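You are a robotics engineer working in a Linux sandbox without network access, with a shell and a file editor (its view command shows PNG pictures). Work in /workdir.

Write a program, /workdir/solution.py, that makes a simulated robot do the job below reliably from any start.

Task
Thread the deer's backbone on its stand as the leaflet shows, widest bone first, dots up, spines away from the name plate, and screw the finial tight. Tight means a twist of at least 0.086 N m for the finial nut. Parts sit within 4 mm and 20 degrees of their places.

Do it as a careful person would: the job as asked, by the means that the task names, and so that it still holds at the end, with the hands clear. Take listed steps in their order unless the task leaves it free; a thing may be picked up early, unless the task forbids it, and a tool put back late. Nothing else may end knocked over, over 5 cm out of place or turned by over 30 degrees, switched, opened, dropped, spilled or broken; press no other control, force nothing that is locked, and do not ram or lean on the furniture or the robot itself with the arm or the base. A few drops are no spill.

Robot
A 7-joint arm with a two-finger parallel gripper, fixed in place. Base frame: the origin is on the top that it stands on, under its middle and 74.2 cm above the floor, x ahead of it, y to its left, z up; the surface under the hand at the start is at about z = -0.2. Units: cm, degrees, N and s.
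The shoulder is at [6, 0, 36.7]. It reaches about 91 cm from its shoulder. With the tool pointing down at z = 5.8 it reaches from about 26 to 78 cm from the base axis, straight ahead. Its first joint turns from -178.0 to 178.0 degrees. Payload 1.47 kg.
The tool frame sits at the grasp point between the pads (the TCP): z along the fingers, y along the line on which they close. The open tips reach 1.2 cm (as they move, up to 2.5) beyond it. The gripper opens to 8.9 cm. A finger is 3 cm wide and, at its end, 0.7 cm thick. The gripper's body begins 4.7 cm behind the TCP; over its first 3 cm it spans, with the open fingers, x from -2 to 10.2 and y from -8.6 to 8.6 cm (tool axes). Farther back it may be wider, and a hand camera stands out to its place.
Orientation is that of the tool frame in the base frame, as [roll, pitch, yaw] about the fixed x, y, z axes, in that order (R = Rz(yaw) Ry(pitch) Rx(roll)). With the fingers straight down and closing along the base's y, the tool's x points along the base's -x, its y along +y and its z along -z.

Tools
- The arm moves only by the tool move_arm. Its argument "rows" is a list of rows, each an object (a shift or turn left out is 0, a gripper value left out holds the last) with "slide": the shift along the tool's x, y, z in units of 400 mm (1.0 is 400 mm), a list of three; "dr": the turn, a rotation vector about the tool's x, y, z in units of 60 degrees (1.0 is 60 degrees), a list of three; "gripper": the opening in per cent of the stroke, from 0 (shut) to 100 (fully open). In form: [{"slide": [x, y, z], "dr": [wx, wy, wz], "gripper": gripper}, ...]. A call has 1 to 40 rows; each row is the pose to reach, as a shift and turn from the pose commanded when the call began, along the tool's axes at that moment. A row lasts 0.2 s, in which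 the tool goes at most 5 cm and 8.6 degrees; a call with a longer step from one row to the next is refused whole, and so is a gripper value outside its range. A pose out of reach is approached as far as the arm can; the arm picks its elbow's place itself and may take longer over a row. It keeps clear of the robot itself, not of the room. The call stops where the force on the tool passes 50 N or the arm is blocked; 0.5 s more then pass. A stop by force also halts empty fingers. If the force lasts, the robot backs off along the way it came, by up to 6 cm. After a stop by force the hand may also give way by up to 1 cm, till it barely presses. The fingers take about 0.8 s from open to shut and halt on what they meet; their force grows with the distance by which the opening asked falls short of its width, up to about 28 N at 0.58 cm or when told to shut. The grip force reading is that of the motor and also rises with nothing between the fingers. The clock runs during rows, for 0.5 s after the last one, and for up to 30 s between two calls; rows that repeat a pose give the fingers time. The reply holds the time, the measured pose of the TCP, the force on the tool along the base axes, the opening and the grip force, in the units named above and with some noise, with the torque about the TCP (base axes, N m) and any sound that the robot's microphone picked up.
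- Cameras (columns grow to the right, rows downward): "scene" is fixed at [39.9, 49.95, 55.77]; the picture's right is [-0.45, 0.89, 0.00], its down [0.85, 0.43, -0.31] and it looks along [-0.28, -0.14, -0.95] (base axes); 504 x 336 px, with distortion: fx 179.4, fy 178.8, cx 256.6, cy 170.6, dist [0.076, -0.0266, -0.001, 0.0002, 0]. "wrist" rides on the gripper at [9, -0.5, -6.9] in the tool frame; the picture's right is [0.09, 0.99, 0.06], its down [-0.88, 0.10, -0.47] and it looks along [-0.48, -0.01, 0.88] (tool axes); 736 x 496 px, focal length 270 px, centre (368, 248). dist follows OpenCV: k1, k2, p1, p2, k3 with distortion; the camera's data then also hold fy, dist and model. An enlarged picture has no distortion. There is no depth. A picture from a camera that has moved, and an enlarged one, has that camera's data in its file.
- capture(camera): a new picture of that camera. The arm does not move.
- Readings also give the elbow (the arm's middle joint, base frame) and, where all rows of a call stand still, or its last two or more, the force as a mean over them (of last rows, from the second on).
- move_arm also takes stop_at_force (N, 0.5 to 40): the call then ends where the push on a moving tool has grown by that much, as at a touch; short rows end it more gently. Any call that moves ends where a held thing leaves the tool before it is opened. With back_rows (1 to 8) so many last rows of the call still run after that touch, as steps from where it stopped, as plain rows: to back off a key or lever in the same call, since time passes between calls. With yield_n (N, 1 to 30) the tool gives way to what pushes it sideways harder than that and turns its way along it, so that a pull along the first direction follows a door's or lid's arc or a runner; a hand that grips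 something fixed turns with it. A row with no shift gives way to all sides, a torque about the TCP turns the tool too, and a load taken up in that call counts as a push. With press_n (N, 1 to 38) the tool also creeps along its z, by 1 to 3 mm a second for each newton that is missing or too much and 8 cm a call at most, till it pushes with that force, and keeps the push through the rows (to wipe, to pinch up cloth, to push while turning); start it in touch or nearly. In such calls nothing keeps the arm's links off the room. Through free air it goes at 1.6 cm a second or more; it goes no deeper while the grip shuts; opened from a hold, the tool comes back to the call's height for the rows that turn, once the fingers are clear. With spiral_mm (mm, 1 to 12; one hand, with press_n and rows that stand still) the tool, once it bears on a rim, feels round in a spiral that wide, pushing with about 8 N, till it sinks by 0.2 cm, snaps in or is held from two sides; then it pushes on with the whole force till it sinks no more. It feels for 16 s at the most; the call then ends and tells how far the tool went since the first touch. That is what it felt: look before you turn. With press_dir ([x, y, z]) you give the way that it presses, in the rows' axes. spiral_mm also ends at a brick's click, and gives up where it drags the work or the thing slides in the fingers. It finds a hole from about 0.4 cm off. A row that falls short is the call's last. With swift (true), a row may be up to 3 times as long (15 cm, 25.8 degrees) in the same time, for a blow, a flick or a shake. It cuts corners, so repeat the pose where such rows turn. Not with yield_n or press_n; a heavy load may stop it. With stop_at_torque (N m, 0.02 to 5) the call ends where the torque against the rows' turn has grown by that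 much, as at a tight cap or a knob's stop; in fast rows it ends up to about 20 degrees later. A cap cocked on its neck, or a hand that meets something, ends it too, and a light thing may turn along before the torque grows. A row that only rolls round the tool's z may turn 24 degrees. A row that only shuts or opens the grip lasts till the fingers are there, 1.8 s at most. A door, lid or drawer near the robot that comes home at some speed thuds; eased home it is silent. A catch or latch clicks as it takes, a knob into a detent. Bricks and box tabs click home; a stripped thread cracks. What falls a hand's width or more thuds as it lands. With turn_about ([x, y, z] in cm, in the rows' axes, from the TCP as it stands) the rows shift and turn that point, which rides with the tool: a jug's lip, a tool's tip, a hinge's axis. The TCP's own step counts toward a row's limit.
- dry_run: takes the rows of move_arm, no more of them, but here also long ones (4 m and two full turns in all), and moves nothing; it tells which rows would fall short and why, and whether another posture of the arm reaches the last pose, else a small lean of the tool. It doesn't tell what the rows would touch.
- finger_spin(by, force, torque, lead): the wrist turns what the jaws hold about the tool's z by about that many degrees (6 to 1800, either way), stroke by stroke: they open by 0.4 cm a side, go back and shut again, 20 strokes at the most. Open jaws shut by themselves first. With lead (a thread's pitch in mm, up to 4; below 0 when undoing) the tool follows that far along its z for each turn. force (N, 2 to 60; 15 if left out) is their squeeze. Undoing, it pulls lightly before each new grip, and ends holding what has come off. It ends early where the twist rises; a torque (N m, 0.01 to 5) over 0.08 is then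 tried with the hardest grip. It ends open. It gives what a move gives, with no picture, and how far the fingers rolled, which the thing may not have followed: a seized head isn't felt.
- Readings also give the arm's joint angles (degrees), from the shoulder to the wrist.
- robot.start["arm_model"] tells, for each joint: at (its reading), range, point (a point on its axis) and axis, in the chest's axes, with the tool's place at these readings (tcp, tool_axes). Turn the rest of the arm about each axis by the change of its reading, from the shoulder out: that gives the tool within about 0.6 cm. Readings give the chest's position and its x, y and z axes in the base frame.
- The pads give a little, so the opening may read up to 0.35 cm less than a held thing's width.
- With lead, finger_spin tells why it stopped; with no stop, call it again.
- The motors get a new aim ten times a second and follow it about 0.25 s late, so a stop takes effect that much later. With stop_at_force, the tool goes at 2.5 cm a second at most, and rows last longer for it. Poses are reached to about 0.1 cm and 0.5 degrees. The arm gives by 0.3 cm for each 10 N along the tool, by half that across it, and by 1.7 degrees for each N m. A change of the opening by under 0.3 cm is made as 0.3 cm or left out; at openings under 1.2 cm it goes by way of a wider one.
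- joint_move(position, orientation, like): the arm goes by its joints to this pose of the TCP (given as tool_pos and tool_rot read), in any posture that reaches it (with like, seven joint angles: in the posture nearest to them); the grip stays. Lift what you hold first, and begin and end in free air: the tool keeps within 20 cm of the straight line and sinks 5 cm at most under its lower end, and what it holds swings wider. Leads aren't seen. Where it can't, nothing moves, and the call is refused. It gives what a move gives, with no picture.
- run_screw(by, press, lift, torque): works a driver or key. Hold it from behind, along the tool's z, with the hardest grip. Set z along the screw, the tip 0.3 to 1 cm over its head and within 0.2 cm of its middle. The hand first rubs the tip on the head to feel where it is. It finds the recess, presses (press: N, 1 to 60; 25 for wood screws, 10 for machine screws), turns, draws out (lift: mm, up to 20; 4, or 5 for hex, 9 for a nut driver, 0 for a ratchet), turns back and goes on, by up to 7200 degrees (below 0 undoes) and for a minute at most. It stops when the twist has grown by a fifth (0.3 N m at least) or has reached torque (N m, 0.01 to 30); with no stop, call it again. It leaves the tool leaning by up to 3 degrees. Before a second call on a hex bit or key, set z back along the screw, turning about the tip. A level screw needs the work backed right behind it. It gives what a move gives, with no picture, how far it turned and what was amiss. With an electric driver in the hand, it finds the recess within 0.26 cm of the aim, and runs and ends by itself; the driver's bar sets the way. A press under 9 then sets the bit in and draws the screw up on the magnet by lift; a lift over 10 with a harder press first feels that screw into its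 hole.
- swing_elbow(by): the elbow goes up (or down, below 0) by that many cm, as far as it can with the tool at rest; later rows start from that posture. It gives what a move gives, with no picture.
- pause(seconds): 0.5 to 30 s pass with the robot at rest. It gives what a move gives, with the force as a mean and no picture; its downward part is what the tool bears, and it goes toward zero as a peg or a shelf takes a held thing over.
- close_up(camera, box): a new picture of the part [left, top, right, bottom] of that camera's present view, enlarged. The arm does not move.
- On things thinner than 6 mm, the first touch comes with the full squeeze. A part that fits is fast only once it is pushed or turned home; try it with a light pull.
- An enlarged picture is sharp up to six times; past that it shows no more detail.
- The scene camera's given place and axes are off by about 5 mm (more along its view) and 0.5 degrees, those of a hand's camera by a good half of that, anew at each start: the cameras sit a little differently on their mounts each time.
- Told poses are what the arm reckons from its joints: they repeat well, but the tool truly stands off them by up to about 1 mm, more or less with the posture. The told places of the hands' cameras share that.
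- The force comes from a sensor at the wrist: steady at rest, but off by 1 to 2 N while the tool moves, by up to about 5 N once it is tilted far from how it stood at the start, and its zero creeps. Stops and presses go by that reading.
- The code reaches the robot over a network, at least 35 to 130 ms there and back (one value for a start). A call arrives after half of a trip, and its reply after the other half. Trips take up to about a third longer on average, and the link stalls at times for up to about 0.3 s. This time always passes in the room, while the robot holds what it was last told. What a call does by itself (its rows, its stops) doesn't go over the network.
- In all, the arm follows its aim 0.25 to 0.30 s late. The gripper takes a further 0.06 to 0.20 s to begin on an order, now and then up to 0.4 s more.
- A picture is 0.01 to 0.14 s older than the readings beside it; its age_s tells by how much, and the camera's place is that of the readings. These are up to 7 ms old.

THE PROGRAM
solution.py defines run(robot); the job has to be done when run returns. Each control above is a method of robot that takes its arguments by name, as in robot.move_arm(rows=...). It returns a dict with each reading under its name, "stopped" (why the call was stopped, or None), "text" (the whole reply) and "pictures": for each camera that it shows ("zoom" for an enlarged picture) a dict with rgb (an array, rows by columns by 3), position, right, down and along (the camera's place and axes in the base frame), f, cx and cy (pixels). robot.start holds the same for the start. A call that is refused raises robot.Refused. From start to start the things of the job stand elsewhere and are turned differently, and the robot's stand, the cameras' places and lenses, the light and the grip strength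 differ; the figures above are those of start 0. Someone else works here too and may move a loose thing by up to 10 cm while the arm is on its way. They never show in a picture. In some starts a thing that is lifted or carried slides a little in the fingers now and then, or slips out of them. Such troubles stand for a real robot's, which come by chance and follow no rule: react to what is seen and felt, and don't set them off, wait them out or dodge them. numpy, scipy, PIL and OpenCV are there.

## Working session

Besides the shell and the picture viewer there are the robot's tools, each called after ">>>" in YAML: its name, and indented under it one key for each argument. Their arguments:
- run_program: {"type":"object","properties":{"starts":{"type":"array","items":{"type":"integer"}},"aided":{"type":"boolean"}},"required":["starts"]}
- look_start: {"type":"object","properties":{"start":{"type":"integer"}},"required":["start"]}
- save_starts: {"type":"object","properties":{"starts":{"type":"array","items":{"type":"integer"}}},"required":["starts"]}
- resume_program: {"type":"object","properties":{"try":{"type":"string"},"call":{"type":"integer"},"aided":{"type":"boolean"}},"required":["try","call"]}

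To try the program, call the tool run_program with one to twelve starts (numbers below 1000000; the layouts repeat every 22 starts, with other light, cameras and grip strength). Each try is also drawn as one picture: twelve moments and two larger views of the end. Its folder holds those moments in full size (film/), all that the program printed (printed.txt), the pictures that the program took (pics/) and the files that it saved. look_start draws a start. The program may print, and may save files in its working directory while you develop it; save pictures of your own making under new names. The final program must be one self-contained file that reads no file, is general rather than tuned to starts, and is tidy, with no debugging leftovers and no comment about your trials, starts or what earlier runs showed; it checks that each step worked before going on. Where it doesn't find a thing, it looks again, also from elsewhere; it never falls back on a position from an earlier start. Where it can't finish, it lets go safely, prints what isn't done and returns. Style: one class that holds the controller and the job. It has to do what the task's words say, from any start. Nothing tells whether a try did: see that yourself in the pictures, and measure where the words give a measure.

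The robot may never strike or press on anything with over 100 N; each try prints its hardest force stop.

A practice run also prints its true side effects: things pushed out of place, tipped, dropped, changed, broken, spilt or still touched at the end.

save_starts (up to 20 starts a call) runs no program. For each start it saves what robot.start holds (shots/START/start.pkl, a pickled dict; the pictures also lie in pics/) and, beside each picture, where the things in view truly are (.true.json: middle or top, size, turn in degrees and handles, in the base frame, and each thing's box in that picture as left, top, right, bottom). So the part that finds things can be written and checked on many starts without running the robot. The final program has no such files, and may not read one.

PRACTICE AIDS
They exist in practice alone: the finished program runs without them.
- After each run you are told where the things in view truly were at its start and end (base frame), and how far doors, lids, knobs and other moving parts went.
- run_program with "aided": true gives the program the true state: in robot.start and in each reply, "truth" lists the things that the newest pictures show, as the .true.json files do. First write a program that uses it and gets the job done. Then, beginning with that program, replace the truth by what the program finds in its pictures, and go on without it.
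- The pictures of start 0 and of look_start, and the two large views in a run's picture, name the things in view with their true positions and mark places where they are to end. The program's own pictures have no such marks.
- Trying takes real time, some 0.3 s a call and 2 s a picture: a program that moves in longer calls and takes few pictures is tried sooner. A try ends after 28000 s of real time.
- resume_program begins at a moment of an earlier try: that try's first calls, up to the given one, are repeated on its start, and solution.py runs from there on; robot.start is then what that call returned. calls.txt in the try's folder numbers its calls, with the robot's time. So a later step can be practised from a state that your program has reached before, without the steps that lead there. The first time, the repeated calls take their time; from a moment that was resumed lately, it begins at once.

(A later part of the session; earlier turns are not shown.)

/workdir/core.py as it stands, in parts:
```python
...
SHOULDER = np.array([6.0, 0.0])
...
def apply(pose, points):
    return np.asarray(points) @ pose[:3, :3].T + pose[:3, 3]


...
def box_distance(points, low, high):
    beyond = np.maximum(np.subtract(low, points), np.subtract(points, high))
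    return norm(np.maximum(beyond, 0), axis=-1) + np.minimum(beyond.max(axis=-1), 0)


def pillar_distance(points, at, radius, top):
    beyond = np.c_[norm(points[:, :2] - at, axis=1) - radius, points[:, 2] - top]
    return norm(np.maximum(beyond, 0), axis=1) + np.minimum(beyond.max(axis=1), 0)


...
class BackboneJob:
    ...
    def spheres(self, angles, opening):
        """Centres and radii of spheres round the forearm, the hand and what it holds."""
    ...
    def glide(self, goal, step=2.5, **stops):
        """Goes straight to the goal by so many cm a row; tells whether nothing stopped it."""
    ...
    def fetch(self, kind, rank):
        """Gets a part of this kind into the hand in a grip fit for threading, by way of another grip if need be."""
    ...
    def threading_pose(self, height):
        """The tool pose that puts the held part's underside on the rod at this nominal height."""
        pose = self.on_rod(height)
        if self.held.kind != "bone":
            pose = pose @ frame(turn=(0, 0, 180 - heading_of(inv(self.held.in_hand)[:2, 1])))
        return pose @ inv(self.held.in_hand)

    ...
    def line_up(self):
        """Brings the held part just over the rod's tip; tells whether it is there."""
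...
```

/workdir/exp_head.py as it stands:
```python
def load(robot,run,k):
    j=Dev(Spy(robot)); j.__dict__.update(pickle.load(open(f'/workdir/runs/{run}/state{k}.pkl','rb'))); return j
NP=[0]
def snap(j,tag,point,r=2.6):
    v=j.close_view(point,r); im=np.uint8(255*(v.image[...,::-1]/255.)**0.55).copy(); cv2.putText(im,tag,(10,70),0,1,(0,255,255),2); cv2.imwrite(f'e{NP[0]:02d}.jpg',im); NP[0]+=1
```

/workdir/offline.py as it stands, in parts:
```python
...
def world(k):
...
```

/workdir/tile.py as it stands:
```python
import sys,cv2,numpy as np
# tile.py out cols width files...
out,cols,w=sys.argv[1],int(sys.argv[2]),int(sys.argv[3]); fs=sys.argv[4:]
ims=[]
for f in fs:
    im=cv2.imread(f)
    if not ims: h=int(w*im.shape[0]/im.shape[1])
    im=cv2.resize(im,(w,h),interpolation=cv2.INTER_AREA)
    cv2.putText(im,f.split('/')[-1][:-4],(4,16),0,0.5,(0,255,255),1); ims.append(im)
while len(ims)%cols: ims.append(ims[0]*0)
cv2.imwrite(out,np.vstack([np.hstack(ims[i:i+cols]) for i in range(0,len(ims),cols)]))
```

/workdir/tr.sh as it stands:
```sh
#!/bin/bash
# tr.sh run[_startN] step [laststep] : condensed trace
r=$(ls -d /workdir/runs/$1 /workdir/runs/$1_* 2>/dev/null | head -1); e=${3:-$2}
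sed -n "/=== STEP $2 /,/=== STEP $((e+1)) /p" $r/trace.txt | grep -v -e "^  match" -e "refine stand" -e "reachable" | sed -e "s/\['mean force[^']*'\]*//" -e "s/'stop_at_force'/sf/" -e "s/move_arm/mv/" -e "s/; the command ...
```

```bash
cd /workdir && ./tr.sh 014_start18 8 | sed -n 62,130p; ./tr.sh 014_start18 10 | grep -v -e "refine disc" -e "inspect None" | sed -n 1,100p | cut -c1-150
```

```text
   #299 t374.7 joint_move   [53.66, 0.45, 7.68] F [0.0, -0.7, 0.3] Tz -0.02 w 2.21 0.1 q [  4  32  -1 118  -8  38 152]  
   #300 t375.7 pause  {'seconds': 0.5} [53.65, 0.43, 7.68] F [-0.1, -0.6, 0.3] Tz -0.02 w 2.21 0.1  
  refine bone pic[112] q0.92 [49.4  -2.81 -0.38] yaw -52.9 d [ 0.03 -0.06 -0.03]
< inspect bone3 [49.4  -2.82 -0.35] yaw -52.9 (0.7s)
> lift bone3 [49.4  -2.82 -0.35] yaw -52.9 
   #302 t377.2 mv 3  [53.16, 0.12, 5.19] F [-0.1, -0.4, 0.4] Tz -0.01 w 2.21 0.0  
   #303 t379.4 mv 8 {sf: 5} [53.2, 0.08, 2.64] F [-0.1, -0.5, 0.2] Tz -0.03 w 2.21 0.1  
   #304 t380.9 mv 2  [53.18, 0.08, 2.63] F [0.1, -0.7, 0.0] Tz -0.03 w 0.41 25.7  
   #305 t382.9 mv 7  [53.18, 0.07, 4.08] F [-0.1, -0.5, 0.0] Tz -0.02 w 0.36 25.5  
   #306 t384.3 mv 4  [53.21, 0.12, 7.7] F [-0.1, -0.5, 0.3] Tz -0.02 w 0.36 25.6  
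  refine bone pic[113] q0.97 [49.42 -2.77  4.66] yaw -53.1 tilt 0.8 d [-0.03  0.03 -0.03]
held True ([4.183, 0.008, 3.79], 'axis', array([9.17, 0.18]))
< lift True (6.9s)
< pick  (9.6s)
> set_down 
   #308 t385.7 joint_move   [53.25, 0.18, 14.04] F [-0.1, -0.6, 0.0] Tz -0.02 w 0.36 25.7 q [  3  22  -1 120  -7  46 151]  
   #309 t387.1 joint_move   [54.8, -24.97, 13.98] F [-0.4, -0.3, -0.3] Tz -0.01 w 0.36 25.2 q [-22  33  -2 103  -9  50 132]  
   #310 t388.1 joint_move   [54.87, -24.83, 7.69] F [-0.3, -0.4, -0.1] Tz 0.0 w 0.36 25.7 q [-21  40  -3 103  -9  43 132]  
   #311 t389.3 mv 3  [54.9, -24.79, 4.66] F [-0.2, -0.4, 0.1] Tz -0.01 w 0.36 25.5  
   #312 t391.9 mv 9 {sf: 3} [54.86, -24.87, 2.7] F [0.1, -0.5, 0.3] Tz -0.02 w 0.36 25.9  
   #313 t393.4 mv 2  [54.86, -24.89, 2.7] F [0.0, -0.4, 0.6] Tz -0.01 w 2.21 0.1  
   #314 t394.6 mv 3  [54.88, -24.87, 7.71] F [0.2, -0.7, 0.4] Tz -0.03 w 2.21 0.0  
< set_down None (8.9s)
> pick bone3 [ 50.75 -27.25  -0.35] yaw -60.0 [1]
   #315 t395.6 mv 2  [54.87, -24.88, 7.68] F [0.0, -0.6, 0.2] Tz -0.02 w 2.21 0.1  
   #316 t396.7 joint_move   [54.51, -25.05, 7.46] F [-0.2, -0.6, 0.3] Tz 0.0 w 2.21 0.0 q [-28  38   0 110  -1  33 124]  
   #317 t397.8 pause  {'seconds': 0.5} [54.54, -25.03, 7.48] F [0.0, -0.5, 0.2] Tz 0.0 w 2.21 0.2  
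  refine bone pic[114] q0.96 [ 50.72 -27.24  -0.37] yaw -60.5 d [ 0.04 -0.11 -0.02]
< inspect bone3 [ 50.71 -27.24  -0.35] yaw -60.5 (0.8s)
> lift bone3 [ 50.71 -27.24  -0.35] yaw -60.5 
   #319 t399.4 mv 3  [54.51, -25.12, 4.96] F [-0.2, -0.5, 0.2] Tz -0.01 w 2.21 0.2  
   #320 t401.6 mv 8 {sf: 5} [54.52, -25.05, 2.44] F [0.1, -0.4, 0.2] Tz 0.0 w 2.21 0.1  
   #321 t403.1 mv 2  [54.54, -25.06, 2.46] F [0.0, -0.2, 0.5] Tz 0.0 w 0.36 25.3  
   #322 t405.1 mv 7  [54.54, -25.07, 3.9] F [-0.4, -0.3, -0.1] Tz -0.01 w 0.36 25.5  
   #323 t406.5 mv 4  [54.48, -25.0, 7.4] F [-0.4, -0.3, 0.2] Tz -0.01 w 0.36 25.3  
  refine bone pic[115] q0.93 [ 50.69 -27.16   4.55] yaw -60.6 d [ 0.03  0.04 -0.05]
held True ([4.366, 0.017, 2.852], 'axis', array([-0.46,  0.12]))
< lift True (7.3s)
< pick  (10.0s)
< fetch None (62.8s)
> thread 10.0
   #325 t408.2 joint_move   [54.46, -24.95, 26.05] F [-0.2, -0.5, -0.2] Tz -0.01 w 0.36 25.7 q [-25  18  -2 105   1  57 122]  
   #326 t409.7 joint_move   [44.15, -3.59, 24.18] F [-0.3, -0.5, 0.2] Tz 0.0 w 0.36 25.9 q [ -6 -10   0 142   0  47 122]  
< inspect stand0 [ 44.66 -10.4   -0.35] yaw 142.7 (0.7s)
   #329 t411.6 mv 5  [51.22, -9.14, 24.13] F [-0.2, -0.2, -0.1] Tz 0.0 w 0.36 25.5  
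  refine tip pic[117, 118] q0.67 [ 44.72 -10.31  -0.31] yaw -37.3 d [-0.   -0.05  0.02]
< locate_rod True (6.4s)
  refine bone pic[119] q0.90 [ 48.57 -12.59  21.28] yaw -37.8 tilt 0.3 d [-0.   -0.01  0.  ]
held True ([4.372, 0.016, 2.848], 'axis', array([-0.58,  0.19]))
   #332 t413.2 mv 3  [47.34, -6.84, 22.36] F [0.0, -0.5, 0.1] Tz -0.01 w 0.36 25.7  
   #333 t414.2 mv 2  [47.29, -6.84, 20.05] F [-0.1, -0.6, 0.2] Tz -0.01 w 0.36 25.7  
  refine bone pic[120] q0.97 [ 44.67 -10.28  17.16] yaw -37.3 d [ 0.01  0.01 -0.01]
held True ([4.363, 0.013, 2.855], 'axis', array([-0.43,  0.3 ]))
   #335 t415.4 mv 2  [47.39, -6.86, 19.84] F [0.1, -0.3, -0.1] Tz 0.0 w 0.36 25.5  
< lowest_height 10.15 (0.0s)
   #336 t419.2 mv 19 {sf: 4} [47.38, -6.86, 18.3] F [-0.3, -0.3, -0.1] Tz -0.02 w 0.41 25.7 STOP stopped in row 16: the force on the tool changed by as much as was asked
   #337 t420.6 mv 4  [47.4, -6.87, 22.23] F [-0.2, -0.2, 0.2] Tz -0.02 w 0.36 25.0  
< thread False (16.9s)
> thread 10.0
   #338 t421.6 joint_move   [44.11, -3.59, 24.16] F [-0.1, -0.1, 0.0] Tz 0.0 w 0.36 25.0 q [ -6 -10   0 143   0  47 122]  
< inspect stand0 [ 44.69 -10.39  -0.35] yaw 142.7 (0.7s)
   #341 t423.6 mv 5  [51.29, -9.13, 24.13] F [-0.1, -0.2, 0.1] Tz -0.01 w 0.36 25.7  
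  refine tip pic[122, 123] q0.76 [ 44.71 -10.3   -0.28] yaw -37.3 d [-0.01 -0.02  0.04]
< locate_rod True (4.3s)
  refine bone pic[124] q0.90 [ 48.63 -12.57  21.27] yaw -37.4 d [-0.01 -0.01  0.01]
held True ([4.374, 0.017, 2.845], 'axis', array([-0.68,  0.22]))
   #344 t425.1 mv 3  [47.33, -6.79, 22.45] F [0.0, -0.5, 0.2] Tz -0.01 w 0.36 25.7  
   #345 t426.1 mv 2  [47.3, -6.85, 20.07] F [-0.2, -0.3, 0.0] Tz 0.01 w 0.36 25.7  
  refine bone pic[125] q0.97 [ 44.7  -10.26  17.18] yaw -37.4 d [0. 0. 0.]
=== STEP 10 after call 379
> add bone 4
> fetch bone 4
> pick bone4 [23.03  8.02 -0.35] yaw 162.4 [25]
   #380 t476.6 mv 2  [44.13, -3.56, 24.24] F [-0.3, -0.4, 0.0] Tz 0.0 w 3.72 0.1  
   REFUSED joint_move {'position': [22.26472876228779, 5.65569422772098, 7.75626191643606], 'orientation': [-179.9762331231667, 0.0072193933551973, 72
   #381 t477.9 mv 2  [44.13, -3.57, 24.23] F [-0.2, -0.4, 0.3] Tz -0.01 w 4.39 0.1  
   #382 t480.0 joint_move   [21.89, 4.62, 7.83] F [0.0, -0.5, 0.3] Tz -0.01 w 4.39 0.0 q [ 53   0 -24 171 -33  33 170]  
   #383 t481.1 pause  {'seconds': 0.5} [21.94, 4.63, 7.84] F [0.0, -0.3, 0.3] Tz -0.01 w 4.39 0.1  
  refine bone pic[135] q0.88 [23.03  8.17 -0.43] yaw 162.1 d [-0.05 -0.   -0.08]
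< inspect bone4 [23.01  8.13 -0.35] yaw 162.1 (0.8s)
> lift bone4 [23.01  8.13 -0.35] yaw 162.1 
   #385 t482.3 mv 2  [21.9, 4.71, 5.4] F [0.1, -0.3, 0.5] Tz -0.02 w 4.39 0.0  
   #386 t484.5 mv 8 {sf: 5} [21.9, 4.69, 2.87] F [0.1, -0.1, 0.6] Tz -0.01 w 4.39 0.1  
   #387 t486.2 mv 2  [21.89, 4.69, 2.87] F [-0.1, 0.0, 0.5] Tz 0.01 w 0.41 25.6  
   #388 t488.2 mv 7  [21.9, 4.7, 4.27] F [0.0, -0.2, 0.1] Tz -0.01 w 0.36 25.9  
   #389 t489.6 mv 4  [21.91, 4.71, 7.89] F [-0.1, -0.3, 0.1] Tz 0.0 w 0.36 25.2  
  refine bone pic[136] q0.00 [23.02  8.16  4.66] yaw 162.1 tilt 0.5 d [0. 0. 0.]
  refine bone pic[136] q0.00 [23.02  8.16  4.66] yaw 162.1 tilt 0.5 d [0. 0. 0.]
held False None
   #391 t491.4 mv 2  [21.92, 4.72, 7.88] F [-0.1, -0.5, 0.3] Tz -0.02 w 4.39 0.1  
   #392 t492.4 mv 2  [21.92, 4.72, 7.88] F [-0.3, -0.4, 0.3] Tz 0.0 w 4.39 0.1  
< lift False (9.1s)
< pick None (13.5s)
> pick bone4 [23.01  8.13 -0.35] yaw 162.1 [25]
   #393 t493.8 mv 2  [21.92, 4.72, 7.88] F [-0.2, -0.5, 0.2] Tz -0.01 w 4.39 0.0  
   #394 t494.8 joint_move   [21.92, 4.72, 7.88] F [-0.2, -0.5, 0.3] Tz -0.01 w 4.39 0.0 q [ 66   0 -36 171 -32  33 169]  
   #395 t495.9 pause  {'seconds': 0.5} [21.92, 4.72, 7.88] F [-0.1, -0.4, 0.4] Tz -0.01 w 4.39 0.0  
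  refine bone pic[137] q0.13 [21.49  8.35  0.58] yaw 117.6 d [-0.2  -0.37  0.93]
< pick None (2.8s)
   #397 t497.7 mv 2  [21.91, 4.72, 7.87] F [0.0, -0.3, 0.4] Tz -0.01 w 8.88 0.0  
> survey  [21.91  4.72]
   #398 t503.7 joint_move   [38.97, 0.02, 35.03] F [0.3, -0.3, 0.4] Tz 0.01 w 8.88 0.0 q [-14 -32   1 145  22  66 -91]  
spot pic 138 [('bone', [24.0, -14.0]), ('bone', [22.0, 6.0]), ('bone', [40.0, -10.0]), ('bone', [44.0, 21.0]), ('bone', [64.0, -1.0]), ('bone', [69.0,
  refine bone pic[139] q0.91 [22.31  5.83 -0.15] yaw 161.3 d [ 0.08 -0.01  0.21]
< inspect bone4 [22.22  5.83 -0.35] yaw 161.3 (1.2s)
  refine bone pic[140] q0.25 [41.18 -9.85 -1.05] yaw -105.2 d [ 0.03 -0.2  -0.69]
  refine bone pic[141] q0.23 [45.04 20.    1.31] yaw 145.8 d [-0.2  -0.5   1.66]
  refine bone pic[142] q0.22 [64.23  0.31  0.51] yaw 96.5 d [-0.46  0.03  0.87]
  refine bone pic[143] q0.18 [69.76 -5.94 -0.67] yaw 149.7 d [ 0.19 -0.13 -0.31]
  refine bone pic[144] q0.15 [74.53 -4.55  2.11] yaw 153.5 d [-1.98  0.65  2.46]
  refine bone pic[145] q0.25 [ 46.52 -10.5    0.35] yaw -49.3 d [-0.13  0.36  0.71]
< survey True (14.2s)
> pick bone4 [22.22  5.83 -0.35] yaw 161.3 [19]
   #413 t508.8 mv 2  [38.97, 0.04, 35.02] F [-0.2, 0.0, 0.1] Tz 0.0 w 6.6 0.0  
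   REFUSED joint_move {'position': [21.851835446094007, 4.75450129393883, 7.347822141953287], 'orientation': [179.99886894963012, 0.009176744809571254
   #414 t510.0 mv 2  [38.97, 0.04, 35.02] F [0.0, -0.2, 0.2] Tz 0.01 w 6.6 0.1  
   #415 t512.4 joint_move   [22.33, 4.6, 7.77] F [0.0, -0.4, 0.5] Tz -0.02 w 6.6 0.0 q [ -23    3   29  168   16   35 -171]  
   #416 t513.5 pause  {'seconds': 0.5} [22.33, 4.6, 7.76] F [0.1, -0.2, 0.4] Tz 0.0 w 6.6 0.1  
  refine bone pic[152] q0.97 [22.28  5.66 -0.37] yaw 161.4 d [-0.04  0.01 -0.01]
< inspect bone4 [22.27  5.66 -0.35] yaw 161.4 (0.7s)
> lift bone4 [22.27  5.66 -0.35] yaw 161.4 
   #418 t514.9 mv 3  [22.34, 4.43, 5.21] F [0.0, -0.4, 0.5] Tz -0.01 w 6.6 0.1  
   #419 t517.1 mv 8 {sf: 5} [22.44, 4.4, 2.73] F [0.2, -0.4, 0.4] Tz -0.01 w 6.6 0.0  
   #420 t519.1 mv 2  [22.43, 4.4, 2.75] F [0.4, -0.5, 0.6] Tz -0.01 w 5.4 27.5  
   #421 t521.1 mv 7  [22.43, 4.43, 4.15] F [0.2, -0.2, 0.2] Tz 0.0 w 5.4 27.7  
   #422 t523.6 mv 5  [22.41, 4.34, 7.78] F [0.0, -0.2, 0.1] Tz -0.01 w 5.4 27.5  
  refine bone pic[153] q0.87 [22.33  5.63  4.61] yaw 160.9 tilt 0.4 d [ 0.03  0.04 -0.05]
held True ([-0.917, 1.189, 3.064], 'axis', array([25.33,  0.04]))
< lift True (8.7s)
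< pick  (13.4s)
> set_down 
   REFUSED joint_move {'position': [33.60970593907417, 29.03204927466507, 13.99899986042297], 'orientation': [-179.99915338058491, -25.997884007416648
   REFUSED joint_move {'position': [33.862236045080834, 29.391048885915918, 14.000385668695102], 'orientation': [-179.99883679325183, -26.000289065432
   REFUSED joint_move {'position': [33.49091594115446, 28.59971745830414, 13.996921449467381], 'orientation': [-179.9980915232034, -25.989589401519662
   REFUSED joint_move {'position': [34.63810121629342, 29.753458058857998, 14.009427779746305], 'orientation': [-179.98835111692765, -26.0009377686223
  refine bone pic[154] q0.85 [22.34  5.62  4.61] yaw 161.0 tilt 0.2 d [ 0.01 -0.   -0.01]
held True ([-0.925, 1.19, 3.07], 'axis', array([25.42,  0.  ]))
   #425 t526.9 joint_move   [28.98, 29.74, 7.75] F [0.0, -0.4, 0.1] Tz -0.02 w 5.4 27.5 q [  44   20   -1  141   52   34 -144]  
   #426 t528.1 mv 3  [28.93, 29.78, 4.74] F [0.0, -0.4, 0.0] Tz -0.01 w 5.4 27.6  
   #427 t530.6 mv 9 {sf: 3} [28.96, 29.81, 2.79] F [-0.1, -0.3, 0.1] Tz -0.01 w 5.4 27.4  
   #428 t532.0 mv 2  [28.95, 29.8, 2.79] F [0.0, -0.5, 0.3] Tz -0.01 w 6.55 0.0  
   #429 t533.2 mv 3  [28.92, 29.75, 7.74] F [0.1, -0.3, 0.4] Tz 0.0 w 6.55 0.1  
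< set_down None (10.9s)
> pick bone4 [29.25 31.   -0.35] yaw 140.0 [10]
   #430 t534.7 mv 2  [28.92, 29.73, 7.72] F [-0.1, -0.4, 0.3] Tz -0.02 w 4.37 0.1  
   #431 t536.8 joint_move   [26.52, 27.65, 7.44] F [0.0, 0.0, 0.4] Tz 0.01 w 4.37 0.0 q [  41   14   10  154  -11   12 -168]  
   #432 t537.9 pause  {'seconds': 0.5} [26.54, 27.63, 7.43] F [-0.1, -0.3, 0.3] Tz 0.01 w 4.37 0.0  
  refine bone pic[155] q0.97 [29.3  31.01 -0.45] yaw 139.8 d [-0.06  0.1  -0.09]
< inspect bone4 [29.24 30.94 -0.35] yaw 139.8 (0.8s)
> lift bone4 [29.24 30.94 -0.35] yaw 139.8 
   #434 t539.2 mv 2  [26.45, 27.55, 4.96] F [-0.1, -0.5, 0.4] Tz 0.0 w 4.37 0.2  
   #435 t541.4 mv 8 {sf: 5} [26.4, 27.56, 2.43] F [0.2, -0.4, 0.4] Tz 0.0 w 4.37 0.0  
   #436 t543.0 mv 2  [26.39, 27.56, 2.43] F [0.1, -0.4, 0.4] Tz 0.0 w 0.36 25.2  
   #437 t545.1 mv 7  [26.45, 27.53, 3.82] F [0.1, -0.4, -0.2] Tz 0.0 w 0.36 25.9  
   #438 t547.5 mv 5  [26.48, 27.66, 7.46] F [-0.1, -0.5, 0.1] Tz 0.0 w 0.36 25.4  
  refine bone pic[156] q0.00 [29.33 31.04  4.66] yaw 139.8 d [0. 0. 0.]
  refine bone pic[156] q0.00 [29.33 31.04  4.66] yaw 139.8 d [0. 0. 0.]
held False None
   #440 t549.1 mv 2  [26.46, 27.64, 7.44] F [-0.2, -0.3, 0.3] Tz 0.0 w 4.39 0.0  
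   #441 t550.2 mv 2  [26.46, 27.64, 7.44] F [-0.2, -0.4, 0.3] Tz 0.0 w 4.39 0.1  
< lift False (10.0s)
< pick None (13.7s)
> pick bone4 [29.24 30.94 -0.35] yaw 139.8 [1]
   #442 t551.6 mv 2  [26.46, 27.64, 7.44] F [-0.1, -0.4, 0.3] Tz 0.0 w 2.21 0.1  
   #443 t555.7 joint_move   [26.45, 27.61, 7.43] F [0.2, -0.4, 0.2] Tz 0.0 w 2.21 0.1 q [ 53  14   0 154   0  12   4]  
   #444 t556.8 pause  {'seconds': 0.5} [26.45, 27.63, 7.45] F [0.2, -0.6, 0.3] Tz 0.0 w 2.21 0.0  
  refine bone pic[157] q0.19 [28.73 29.31  0.19] yaw 108.5 d [0.18 0.09 0.55]
< pick None (4.6s)
   #446 t558.6 mv 2  [26.45, 27.63, 7.44] F [0.0, -0.4, 0.2] Tz 0.0 w 8.88 0.0  
```

```bash
cd /workdir && cat > t4.py <<'EOF'
from offline import *
import re,glob,sys
j=world(0); j.loose=[]; j.stand=None; j.leaflet=None
def gaps(q,w):
    c,r=j.spheres(q,w)
    a=box_distance(c,(-14,-13.2,6.5),(13.2,21.6,10))-r; b=pillar_distance(c,SHOULDER,5.5,42)-r
    return a.min(),a.argmin(),b.min(),b.argmin()
for f in sys.argv[1:]:
    q=None
    for l in open(f):
        m=re.search(r' w ([\d.]+) ',l)
        if m: w=float(m[1])
        ref='REFUSED joint' in l
        m=re.search(r"'like': \[([^\]]*)\]",l) if ref else re.search(r' q \[([^\]]*)\]',l)
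        if not m: continue
        n=np.array(m[1].replace(',',' ').split(),float)
        if q is not None:
            g=np.array([gaps(x,w) for x in np.linspace(q,n,15)]); i,k=g[:,0].argmin(),g[:,2].argmin()
            if ref or min(g[i,0],g[k,2])<4: print(f[5:16],'REF' if ref else 'ok ',q.round().astype(int),n.round().astype(int),'w',w,'ped %.1f s%d @%d'%(g[i,0],g[i,1],i),'pil %.1f s%d @%d'%(g[k,2],g[k,3],k))
        if not ref: q=n
print(j.arm.limits.T)
EOF
python3 t4.py runs/014_start1*/trace.txt; grep -A1 -h "^  match disc\|^  match bone" runs/014_start14/trace.txt | head -0; grep -B1 -h "< is_seated" runs/014_start1[48]/trace.txt | grep refine; for s in 3 5 7 9 11; do ./tr.sh 014_start14 $s | grep -A3 lowest_h | tail -3; done
```

```text
014_start14 ok  [  -2    2    5  131    0   48 -125] [-24   0 -32 172 -53  12 141] w 2.2 ped 3.5 s9 @14 pil 3.1 s19 @14
014_start14 ok  [-24   0 -32 172 -53  12 141] [ -6 -40 -37 156 -35  66 127] w 0.36 ped 4.0 s9 @0 pil 3.1 s19 @0
014_start17 ok  [ 34  11 -32 147 -56  17 -10] [  36   19  -78  171 -105  -19  111] w 2.21 ped 3.8 s9 @14 pil 3.4 s20 @14
014_start17 REF [  36   19  -78  171 -105  -19  111] [ 38  10 -36 147 -56  17  -8] w 0.36 ped 4.2 s9 @0 pil 3.4 s20 @0
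014_start17 REF [  36   19  -78  171 -105  -19  111] [ 38  10 -36 147 -56  17  -8] w 0.36 ped 4.2 s9 @0 pil 3.4 s20 @0
014_start17 REF [  36   19  -78  171 -105  -19  111] [ 38  10 -36 147 -56  17  -8] w 0.36 ped 4.2 s9 @0 pil 3.4 s20 @0
014_start17 REF [  36   19  -78  171 -105  -19  111] [ 38  10 -36 147 -56  17  -8] w 0.36 ped 4.2 s9 @0 pil 3.4 s20 @0
014_start18 REF [ -8 -10   2 142   1  47 122] [ -33   16   72  169  113  -16 -147] w 3.72 ped 2.9 s15 @14 pil 4.0 s20 @14
014_start18 ok  [ -8 -10   2 142   1  47 122] [ 53   0 -24 171 -33  33 170] w 4.39 ped 3.0 s9 @14 pil 3.4 s20 @14
014_start18 ok  [ 53   0 -24 171 -33  33 170] [ 66   0 -36 171 -32  33 169] w 4.39 ped 2.8 s9 @14 pil 3.4 s20 @0
014_start18 ok  [ 66   0 -36 171 -32  33 169] [-14 -32   1 145  22  66 -91] w 8.88 ped 1.3 s9 @0 pil 3.4 s20 @0
014_start18 REF [-14 -32   1 145  22  66 -91] [-36  15  75 172 104 -15 -47] w 6.6 ped 5.1 s9 @14 pil 3.0 s20 @14
014_start18 REF [ -23    3   29  168   16   35 -171] [ 57   7  -3 162  22 -16  -8] w 5.4 ped 5.4 s12 @0 pil 4.2 s20 @0
014_start18 REF [ -23    3   29  168   16   35 -171] [ 46   6  -4 149 -89   9 109] w 5.4 ped 5.4 s12 @0 pil 4.2 s20 @0
014_start18 REF [ -23    3   29  168   16   35 -171] [  9   9  24 161 -35 -15   7] w 5.4 ped 5.4 s12 @0 pil 4.2 s20 @0
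014_start18 REF [ -23    3   29  168   16   35 -171] [ 55   9  -2 143 -54  31 121] w 5.4 ped 5.4 s12 @0 pil 4.2 s20 @0
[[-175. -116. -175.   -3. -175.  -95. -175.]
 [ 175.  118.  175.  181.  175.  178.  175.]]
  refine bone pic[43] q0.82 [43.57  3.06  2.47] yaw -143.6 tilt 0.0 d [0.03 0.05 0.13]
  refine disc pic[51] q0.73 [43.6   3.13  4.29] yaw -143.1 tilt 0.0 d [0.03 0.09 0.34]
  refine bone pic[61] q0.80 [43.63  3.04  4.72] yaw -143.4 tilt 0.0 d [-0.    0.05  0.19]
  refine disc pic[69] q0.76 [43.62  3.08  6.54] yaw -143.0 tilt 0.0 d [0.03 0.02 0.23]
  refine bone pic[77] q0.76 [43.55  3.08  6.91] yaw -143.3 tilt 0.0 d [0.03 0.06 0.17]
  refine disc pic[85] q0.82 [43.61  3.06  8.72] yaw -143.0 tilt 0.0 d [0.06 0.05 0.23]
  refine bone pic[93] q0.78 [43.57  3.04  9.13] yaw -143.1 tilt 0.0 d [0.   0.11 0.2 ]
  refine disc pic[101] q0.77 [43.6   3.04 10.92] yaw -143.0 tilt 0.0 d [ 0.   -0.    0.18]
  refine bone pic[109] q0.78 [43.57  3.04 11.32] yaw -143.2 tilt 0.0 d [0.04 0.04 0.14]
  refine disc pic[117] q0.88 [43.57  3.1  13.13] yaw -142.9 tilt 0.0 d [-0.02  0.06  0.21]
  refine bone pic[125] q0.84 [43.61  3.05 13.56] yaw -142.8 tilt 0.0 d [0.04 0.1  0.19]
  refine bone pic[54] q0.84 [ 44.64 -10.39   2.5 ] yaw -38.0 tilt 0.0 d [-0.02 -0.04  0.09]
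  refine disc pic[75] q0.70 [ 44.68 -10.3    4.4 ] yaw -37.3 tilt 0.0 d [-0.06 -0.02  0.31]
  refine bone pic[83] q0.79 [ 44.67 -10.34   4.76] yaw -37.2 tilt 0.0 d [-0.03 -0.04  0.17]
  refine disc pic[91] q0.74 [ 44.59 -10.39   6.64] yaw -37.3 tilt 0.0 d [-0.03 -0.    0.19]
  refine bone pic[99] q0.78 [ 44.62 -10.33   7.05] yaw -37.4 tilt 0.0 d [-0.04  0.01  0.13]
  refine disc pic[107] q0.70 [ 44.7  -10.39   8.91] yaw -37.3 tilt 0.0 d [-0.03  0.    0.28]
  refine bone pic[126] q0.83 [ 44.63 -10.33   9.31] yaw -37.7 tilt 0.0 d [-0.08 -0.03  0.16]
  refine disc pic[134] q0.81 [ 44.64 -10.34  11.15] yaw -37.3 tilt 0.0 d [-0.06 -0.05  0.2 ]
  refine bone pic[181] q0.79 [ 44.67 -10.28  11.56] yaw -37.5 tilt 0.0 d [-0.1  -0.03  0.15]
   #97 t113.0 mv 18 {sf: 4} [43.49, 3.08, 16.64] F [-0.3, 0.2, 0.0] Tz 0.01 w 2.48 0.3  
   #98 t116.2 mv 13 {sf: 5} [43.47, 3.15, 12.21] F [0.2, 0.5, 0.1] Tz 0.0 w 2.48 0.1  
   #99 t117.6 mv 2  [43.47, 3.15, 12.2] F [0.0, 0.6, 0.0] Tz 0.01 w 3.89 0.1  
   #167 t215.8 mv 18 {sf: 4} [43.58, 3.12, 16.84] F [0.0, 0.1, -0.1] Tz 0.0 w 2.56 2.4  
   #168 t219.0 mv 13 {sf: 5} [43.5, 3.13, 12.42] F [-0.3, -0.1, 0.4] Tz 0.01 w 2.48 0.7  
   #169 t220.4 mv 2  [43.49, 3.14, 12.41] F [0.3, 0.2, 0.2] Tz 0.01 w 3.89 0.0  
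   #223 t294.7 mv 18 {sf: 4} [43.58, 3.09, 16.84] F [0.0, -0.2, 0.2] Tz 0.0 w 2.56 2.2  
   #224 t297.9 mv 13 {sf: 5} [43.56, 3.05, 12.33] F [-0.2, 0.3, -0.2] Tz 0.0 w 2.48 0.6  
   #225 t299.3 mv 2  [43.56, 3.05, 12.33] F [-0.4, 0.1, -0.2] Tz 0.0 w 3.89 0.1  
   #275 t370.4 mv 18 {sf: 4} [43.49, 3.1, 16.84] F [-0.3, 0.1, 0.3] Tz 0.0 w 2.56 1.5  
   #276 t373.1 mv 10 {sf: 5} [43.46, 3.15, 13.47] F [0.0, 0.3, 0.0] Tz 0.0 w 2.48 0.1  
   #277 t374.5 mv 2  [43.46, 3.15, 13.48] F [0.0, 0.2, -0.1] Tz 0.0 w 3.89 0.1  
   #329 t438.2 mv 18 {sf: 4} [43.54, 3.12, 16.78] F [0.1, 0.8, 0.2] Tz 0.0 w 2.56 1.7  
   #330 t439.7 mv 4 {sf: 5} [43.51, 3.11, 15.71] F [-0.3, -0.3, -0.2] Tz 0.0 w 2.52 0.4  
   #331 t440.9 mv 2  [43.49, 3.12, 15.7] F [-0.3, 0.0, 0.1] Tz 0.0 w 3.92 0.1  
```

```bash
cd /workdir && cat > exp.py <<'EOF'
def run(robot):
    j=load(robot,'014_start18',3)
    j.fetch('disc',0); j.line_up()
    for h in (18.3,17.3,16.7,16.3,15.9,15.3,14.5,13.5,12.5):
        ok=j.glide(j.threading_pose(h),0.12 if h>15.5 else 0.4,stop_at_force=4)
        print(h,ok,j.force,j.opening)
        snap(j,f'{h}',apply(j.tool,(0,0,1.8)),2.4)
EOF
cat core.py dev.py exp_head.py exp.py > solution.py
```

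```text
(no output)
```

>>> resume_program:
  try: "014_start18"
  call: 91

```text
start 18: the program ran to its end; ended at 138 s after 43 calls; force stops 0; side effects: bb disc0 is still touched; picture: runs/020_start18/film.png
truly, at the start (base frame, cm): red-dotted vertebra middle [37.5, -35.0, 0.5], turned -163.0 degrees; felt disc middle [61.3, -13.4, 1.4], turned -69.0 degrees; orange-dotted vertebra middle [39.4, 13.0, 0.5], turned 175.0 degrees; felt disc middle [63.0, -18.0, 1.4], turned -69.0 degrees; yellow-dotted vertebra middle [35.3, -17.5, 0.5], turned 35.0 degrees; felt disc middle [64.8, -22.6, 1.4], turned -69.0 degrees; green-dotted vertebra middle [52.5, -0.4, 0.5], turned -49.0 degrees; felt disc middle [66.6, -27.2, 1.4], turned -69.0 degrees; blue-dotted vertebra middle [22.7, 7.1, 0.5], turned 162.0 degrees; felt disc middle [68.4, -31.8, 1.4], turned -69.0 degrees; purple-dotted vertebra middle [25.1, -13.9, 0.5], turned -83.0 degrees; finial nut middle [58.9, -47.7, 0.6], turned -29.0 degrees; backbone stand middle [44.7, -10.3, 8.1], turned -37.0 degrees
truly, at the end (base frame, cm): red-dotted vertebra middle [45.6, -9.3, 3.3], turned -38.0 degrees; felt disc middle [44.8, -10.3, 11.8], turned -149.0 degrees; orange-dotted vertebra middle [39.4, 13.0, 0.5], turned 175.0 degrees; felt disc middle [63.0, -18.0, 1.4], turned -69.0 degrees; yellow-dotted vertebra middle [35.3, -17.5, 0.5], turned 35.0 degrees; felt disc middle [64.8, -22.6, 1.4], turned -69.0 degrees; green-dotted vertebra middle [52.5, -0.4, 0.5], turned -49.0 degrees; felt disc middle [66.6, -27.2, 1.4], turned -69.0 degrees; blue-dotted vertebra middle [22.7, 7.1, 0.5], turned 162.0 degrees; felt disc middle [68.4, -31.8, 1.4], turned -69.0 degrees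; purple-dotted vertebra middle [25.1, -13.9, 0.5], turned -83.0 degrees; backbone stand middle [44.7, -10.3, 8.1], turned -37.0 degrees; disc board middle [64.8, -22.6, 0.8], turned -69.0 degrees; backbone leaflet middle [63.0, 12.9, 12.2], turned -47.0 degrees
18.3 True [-0.5 -0.1  0.2] 2.64
17.3 True [-0.1 -0.2  0.2] 2.64
16.7 True [-0.7 -0.2  0.4] 2.64
16.3 True [-0.3 -0.2  0.1] 2.64
15.9 True [-0.4 -0.1  0.1] 2.64
15.3 True [-0.6 -0.2  0.3] 2.64
14.5 True [-0.5 -0.2  0.3] 2.64
13.5 True [-0.6 -0.2  0.3] 2.64
12.5 True [-0.4 -0.3  0.3] 2.64
```

```bash
cd /workdir && python3 tile.py v/a.png 3 500 runs/020_start18/e0[1,2,3,5,8].jpg runs/014_start18/o064_tip.jpg runs/014_start18/o065_tip.jpg runs/014_start18/o066_disc.jpg runs/014_start18/o067_disc.jpg
```

```text
(no output)
```

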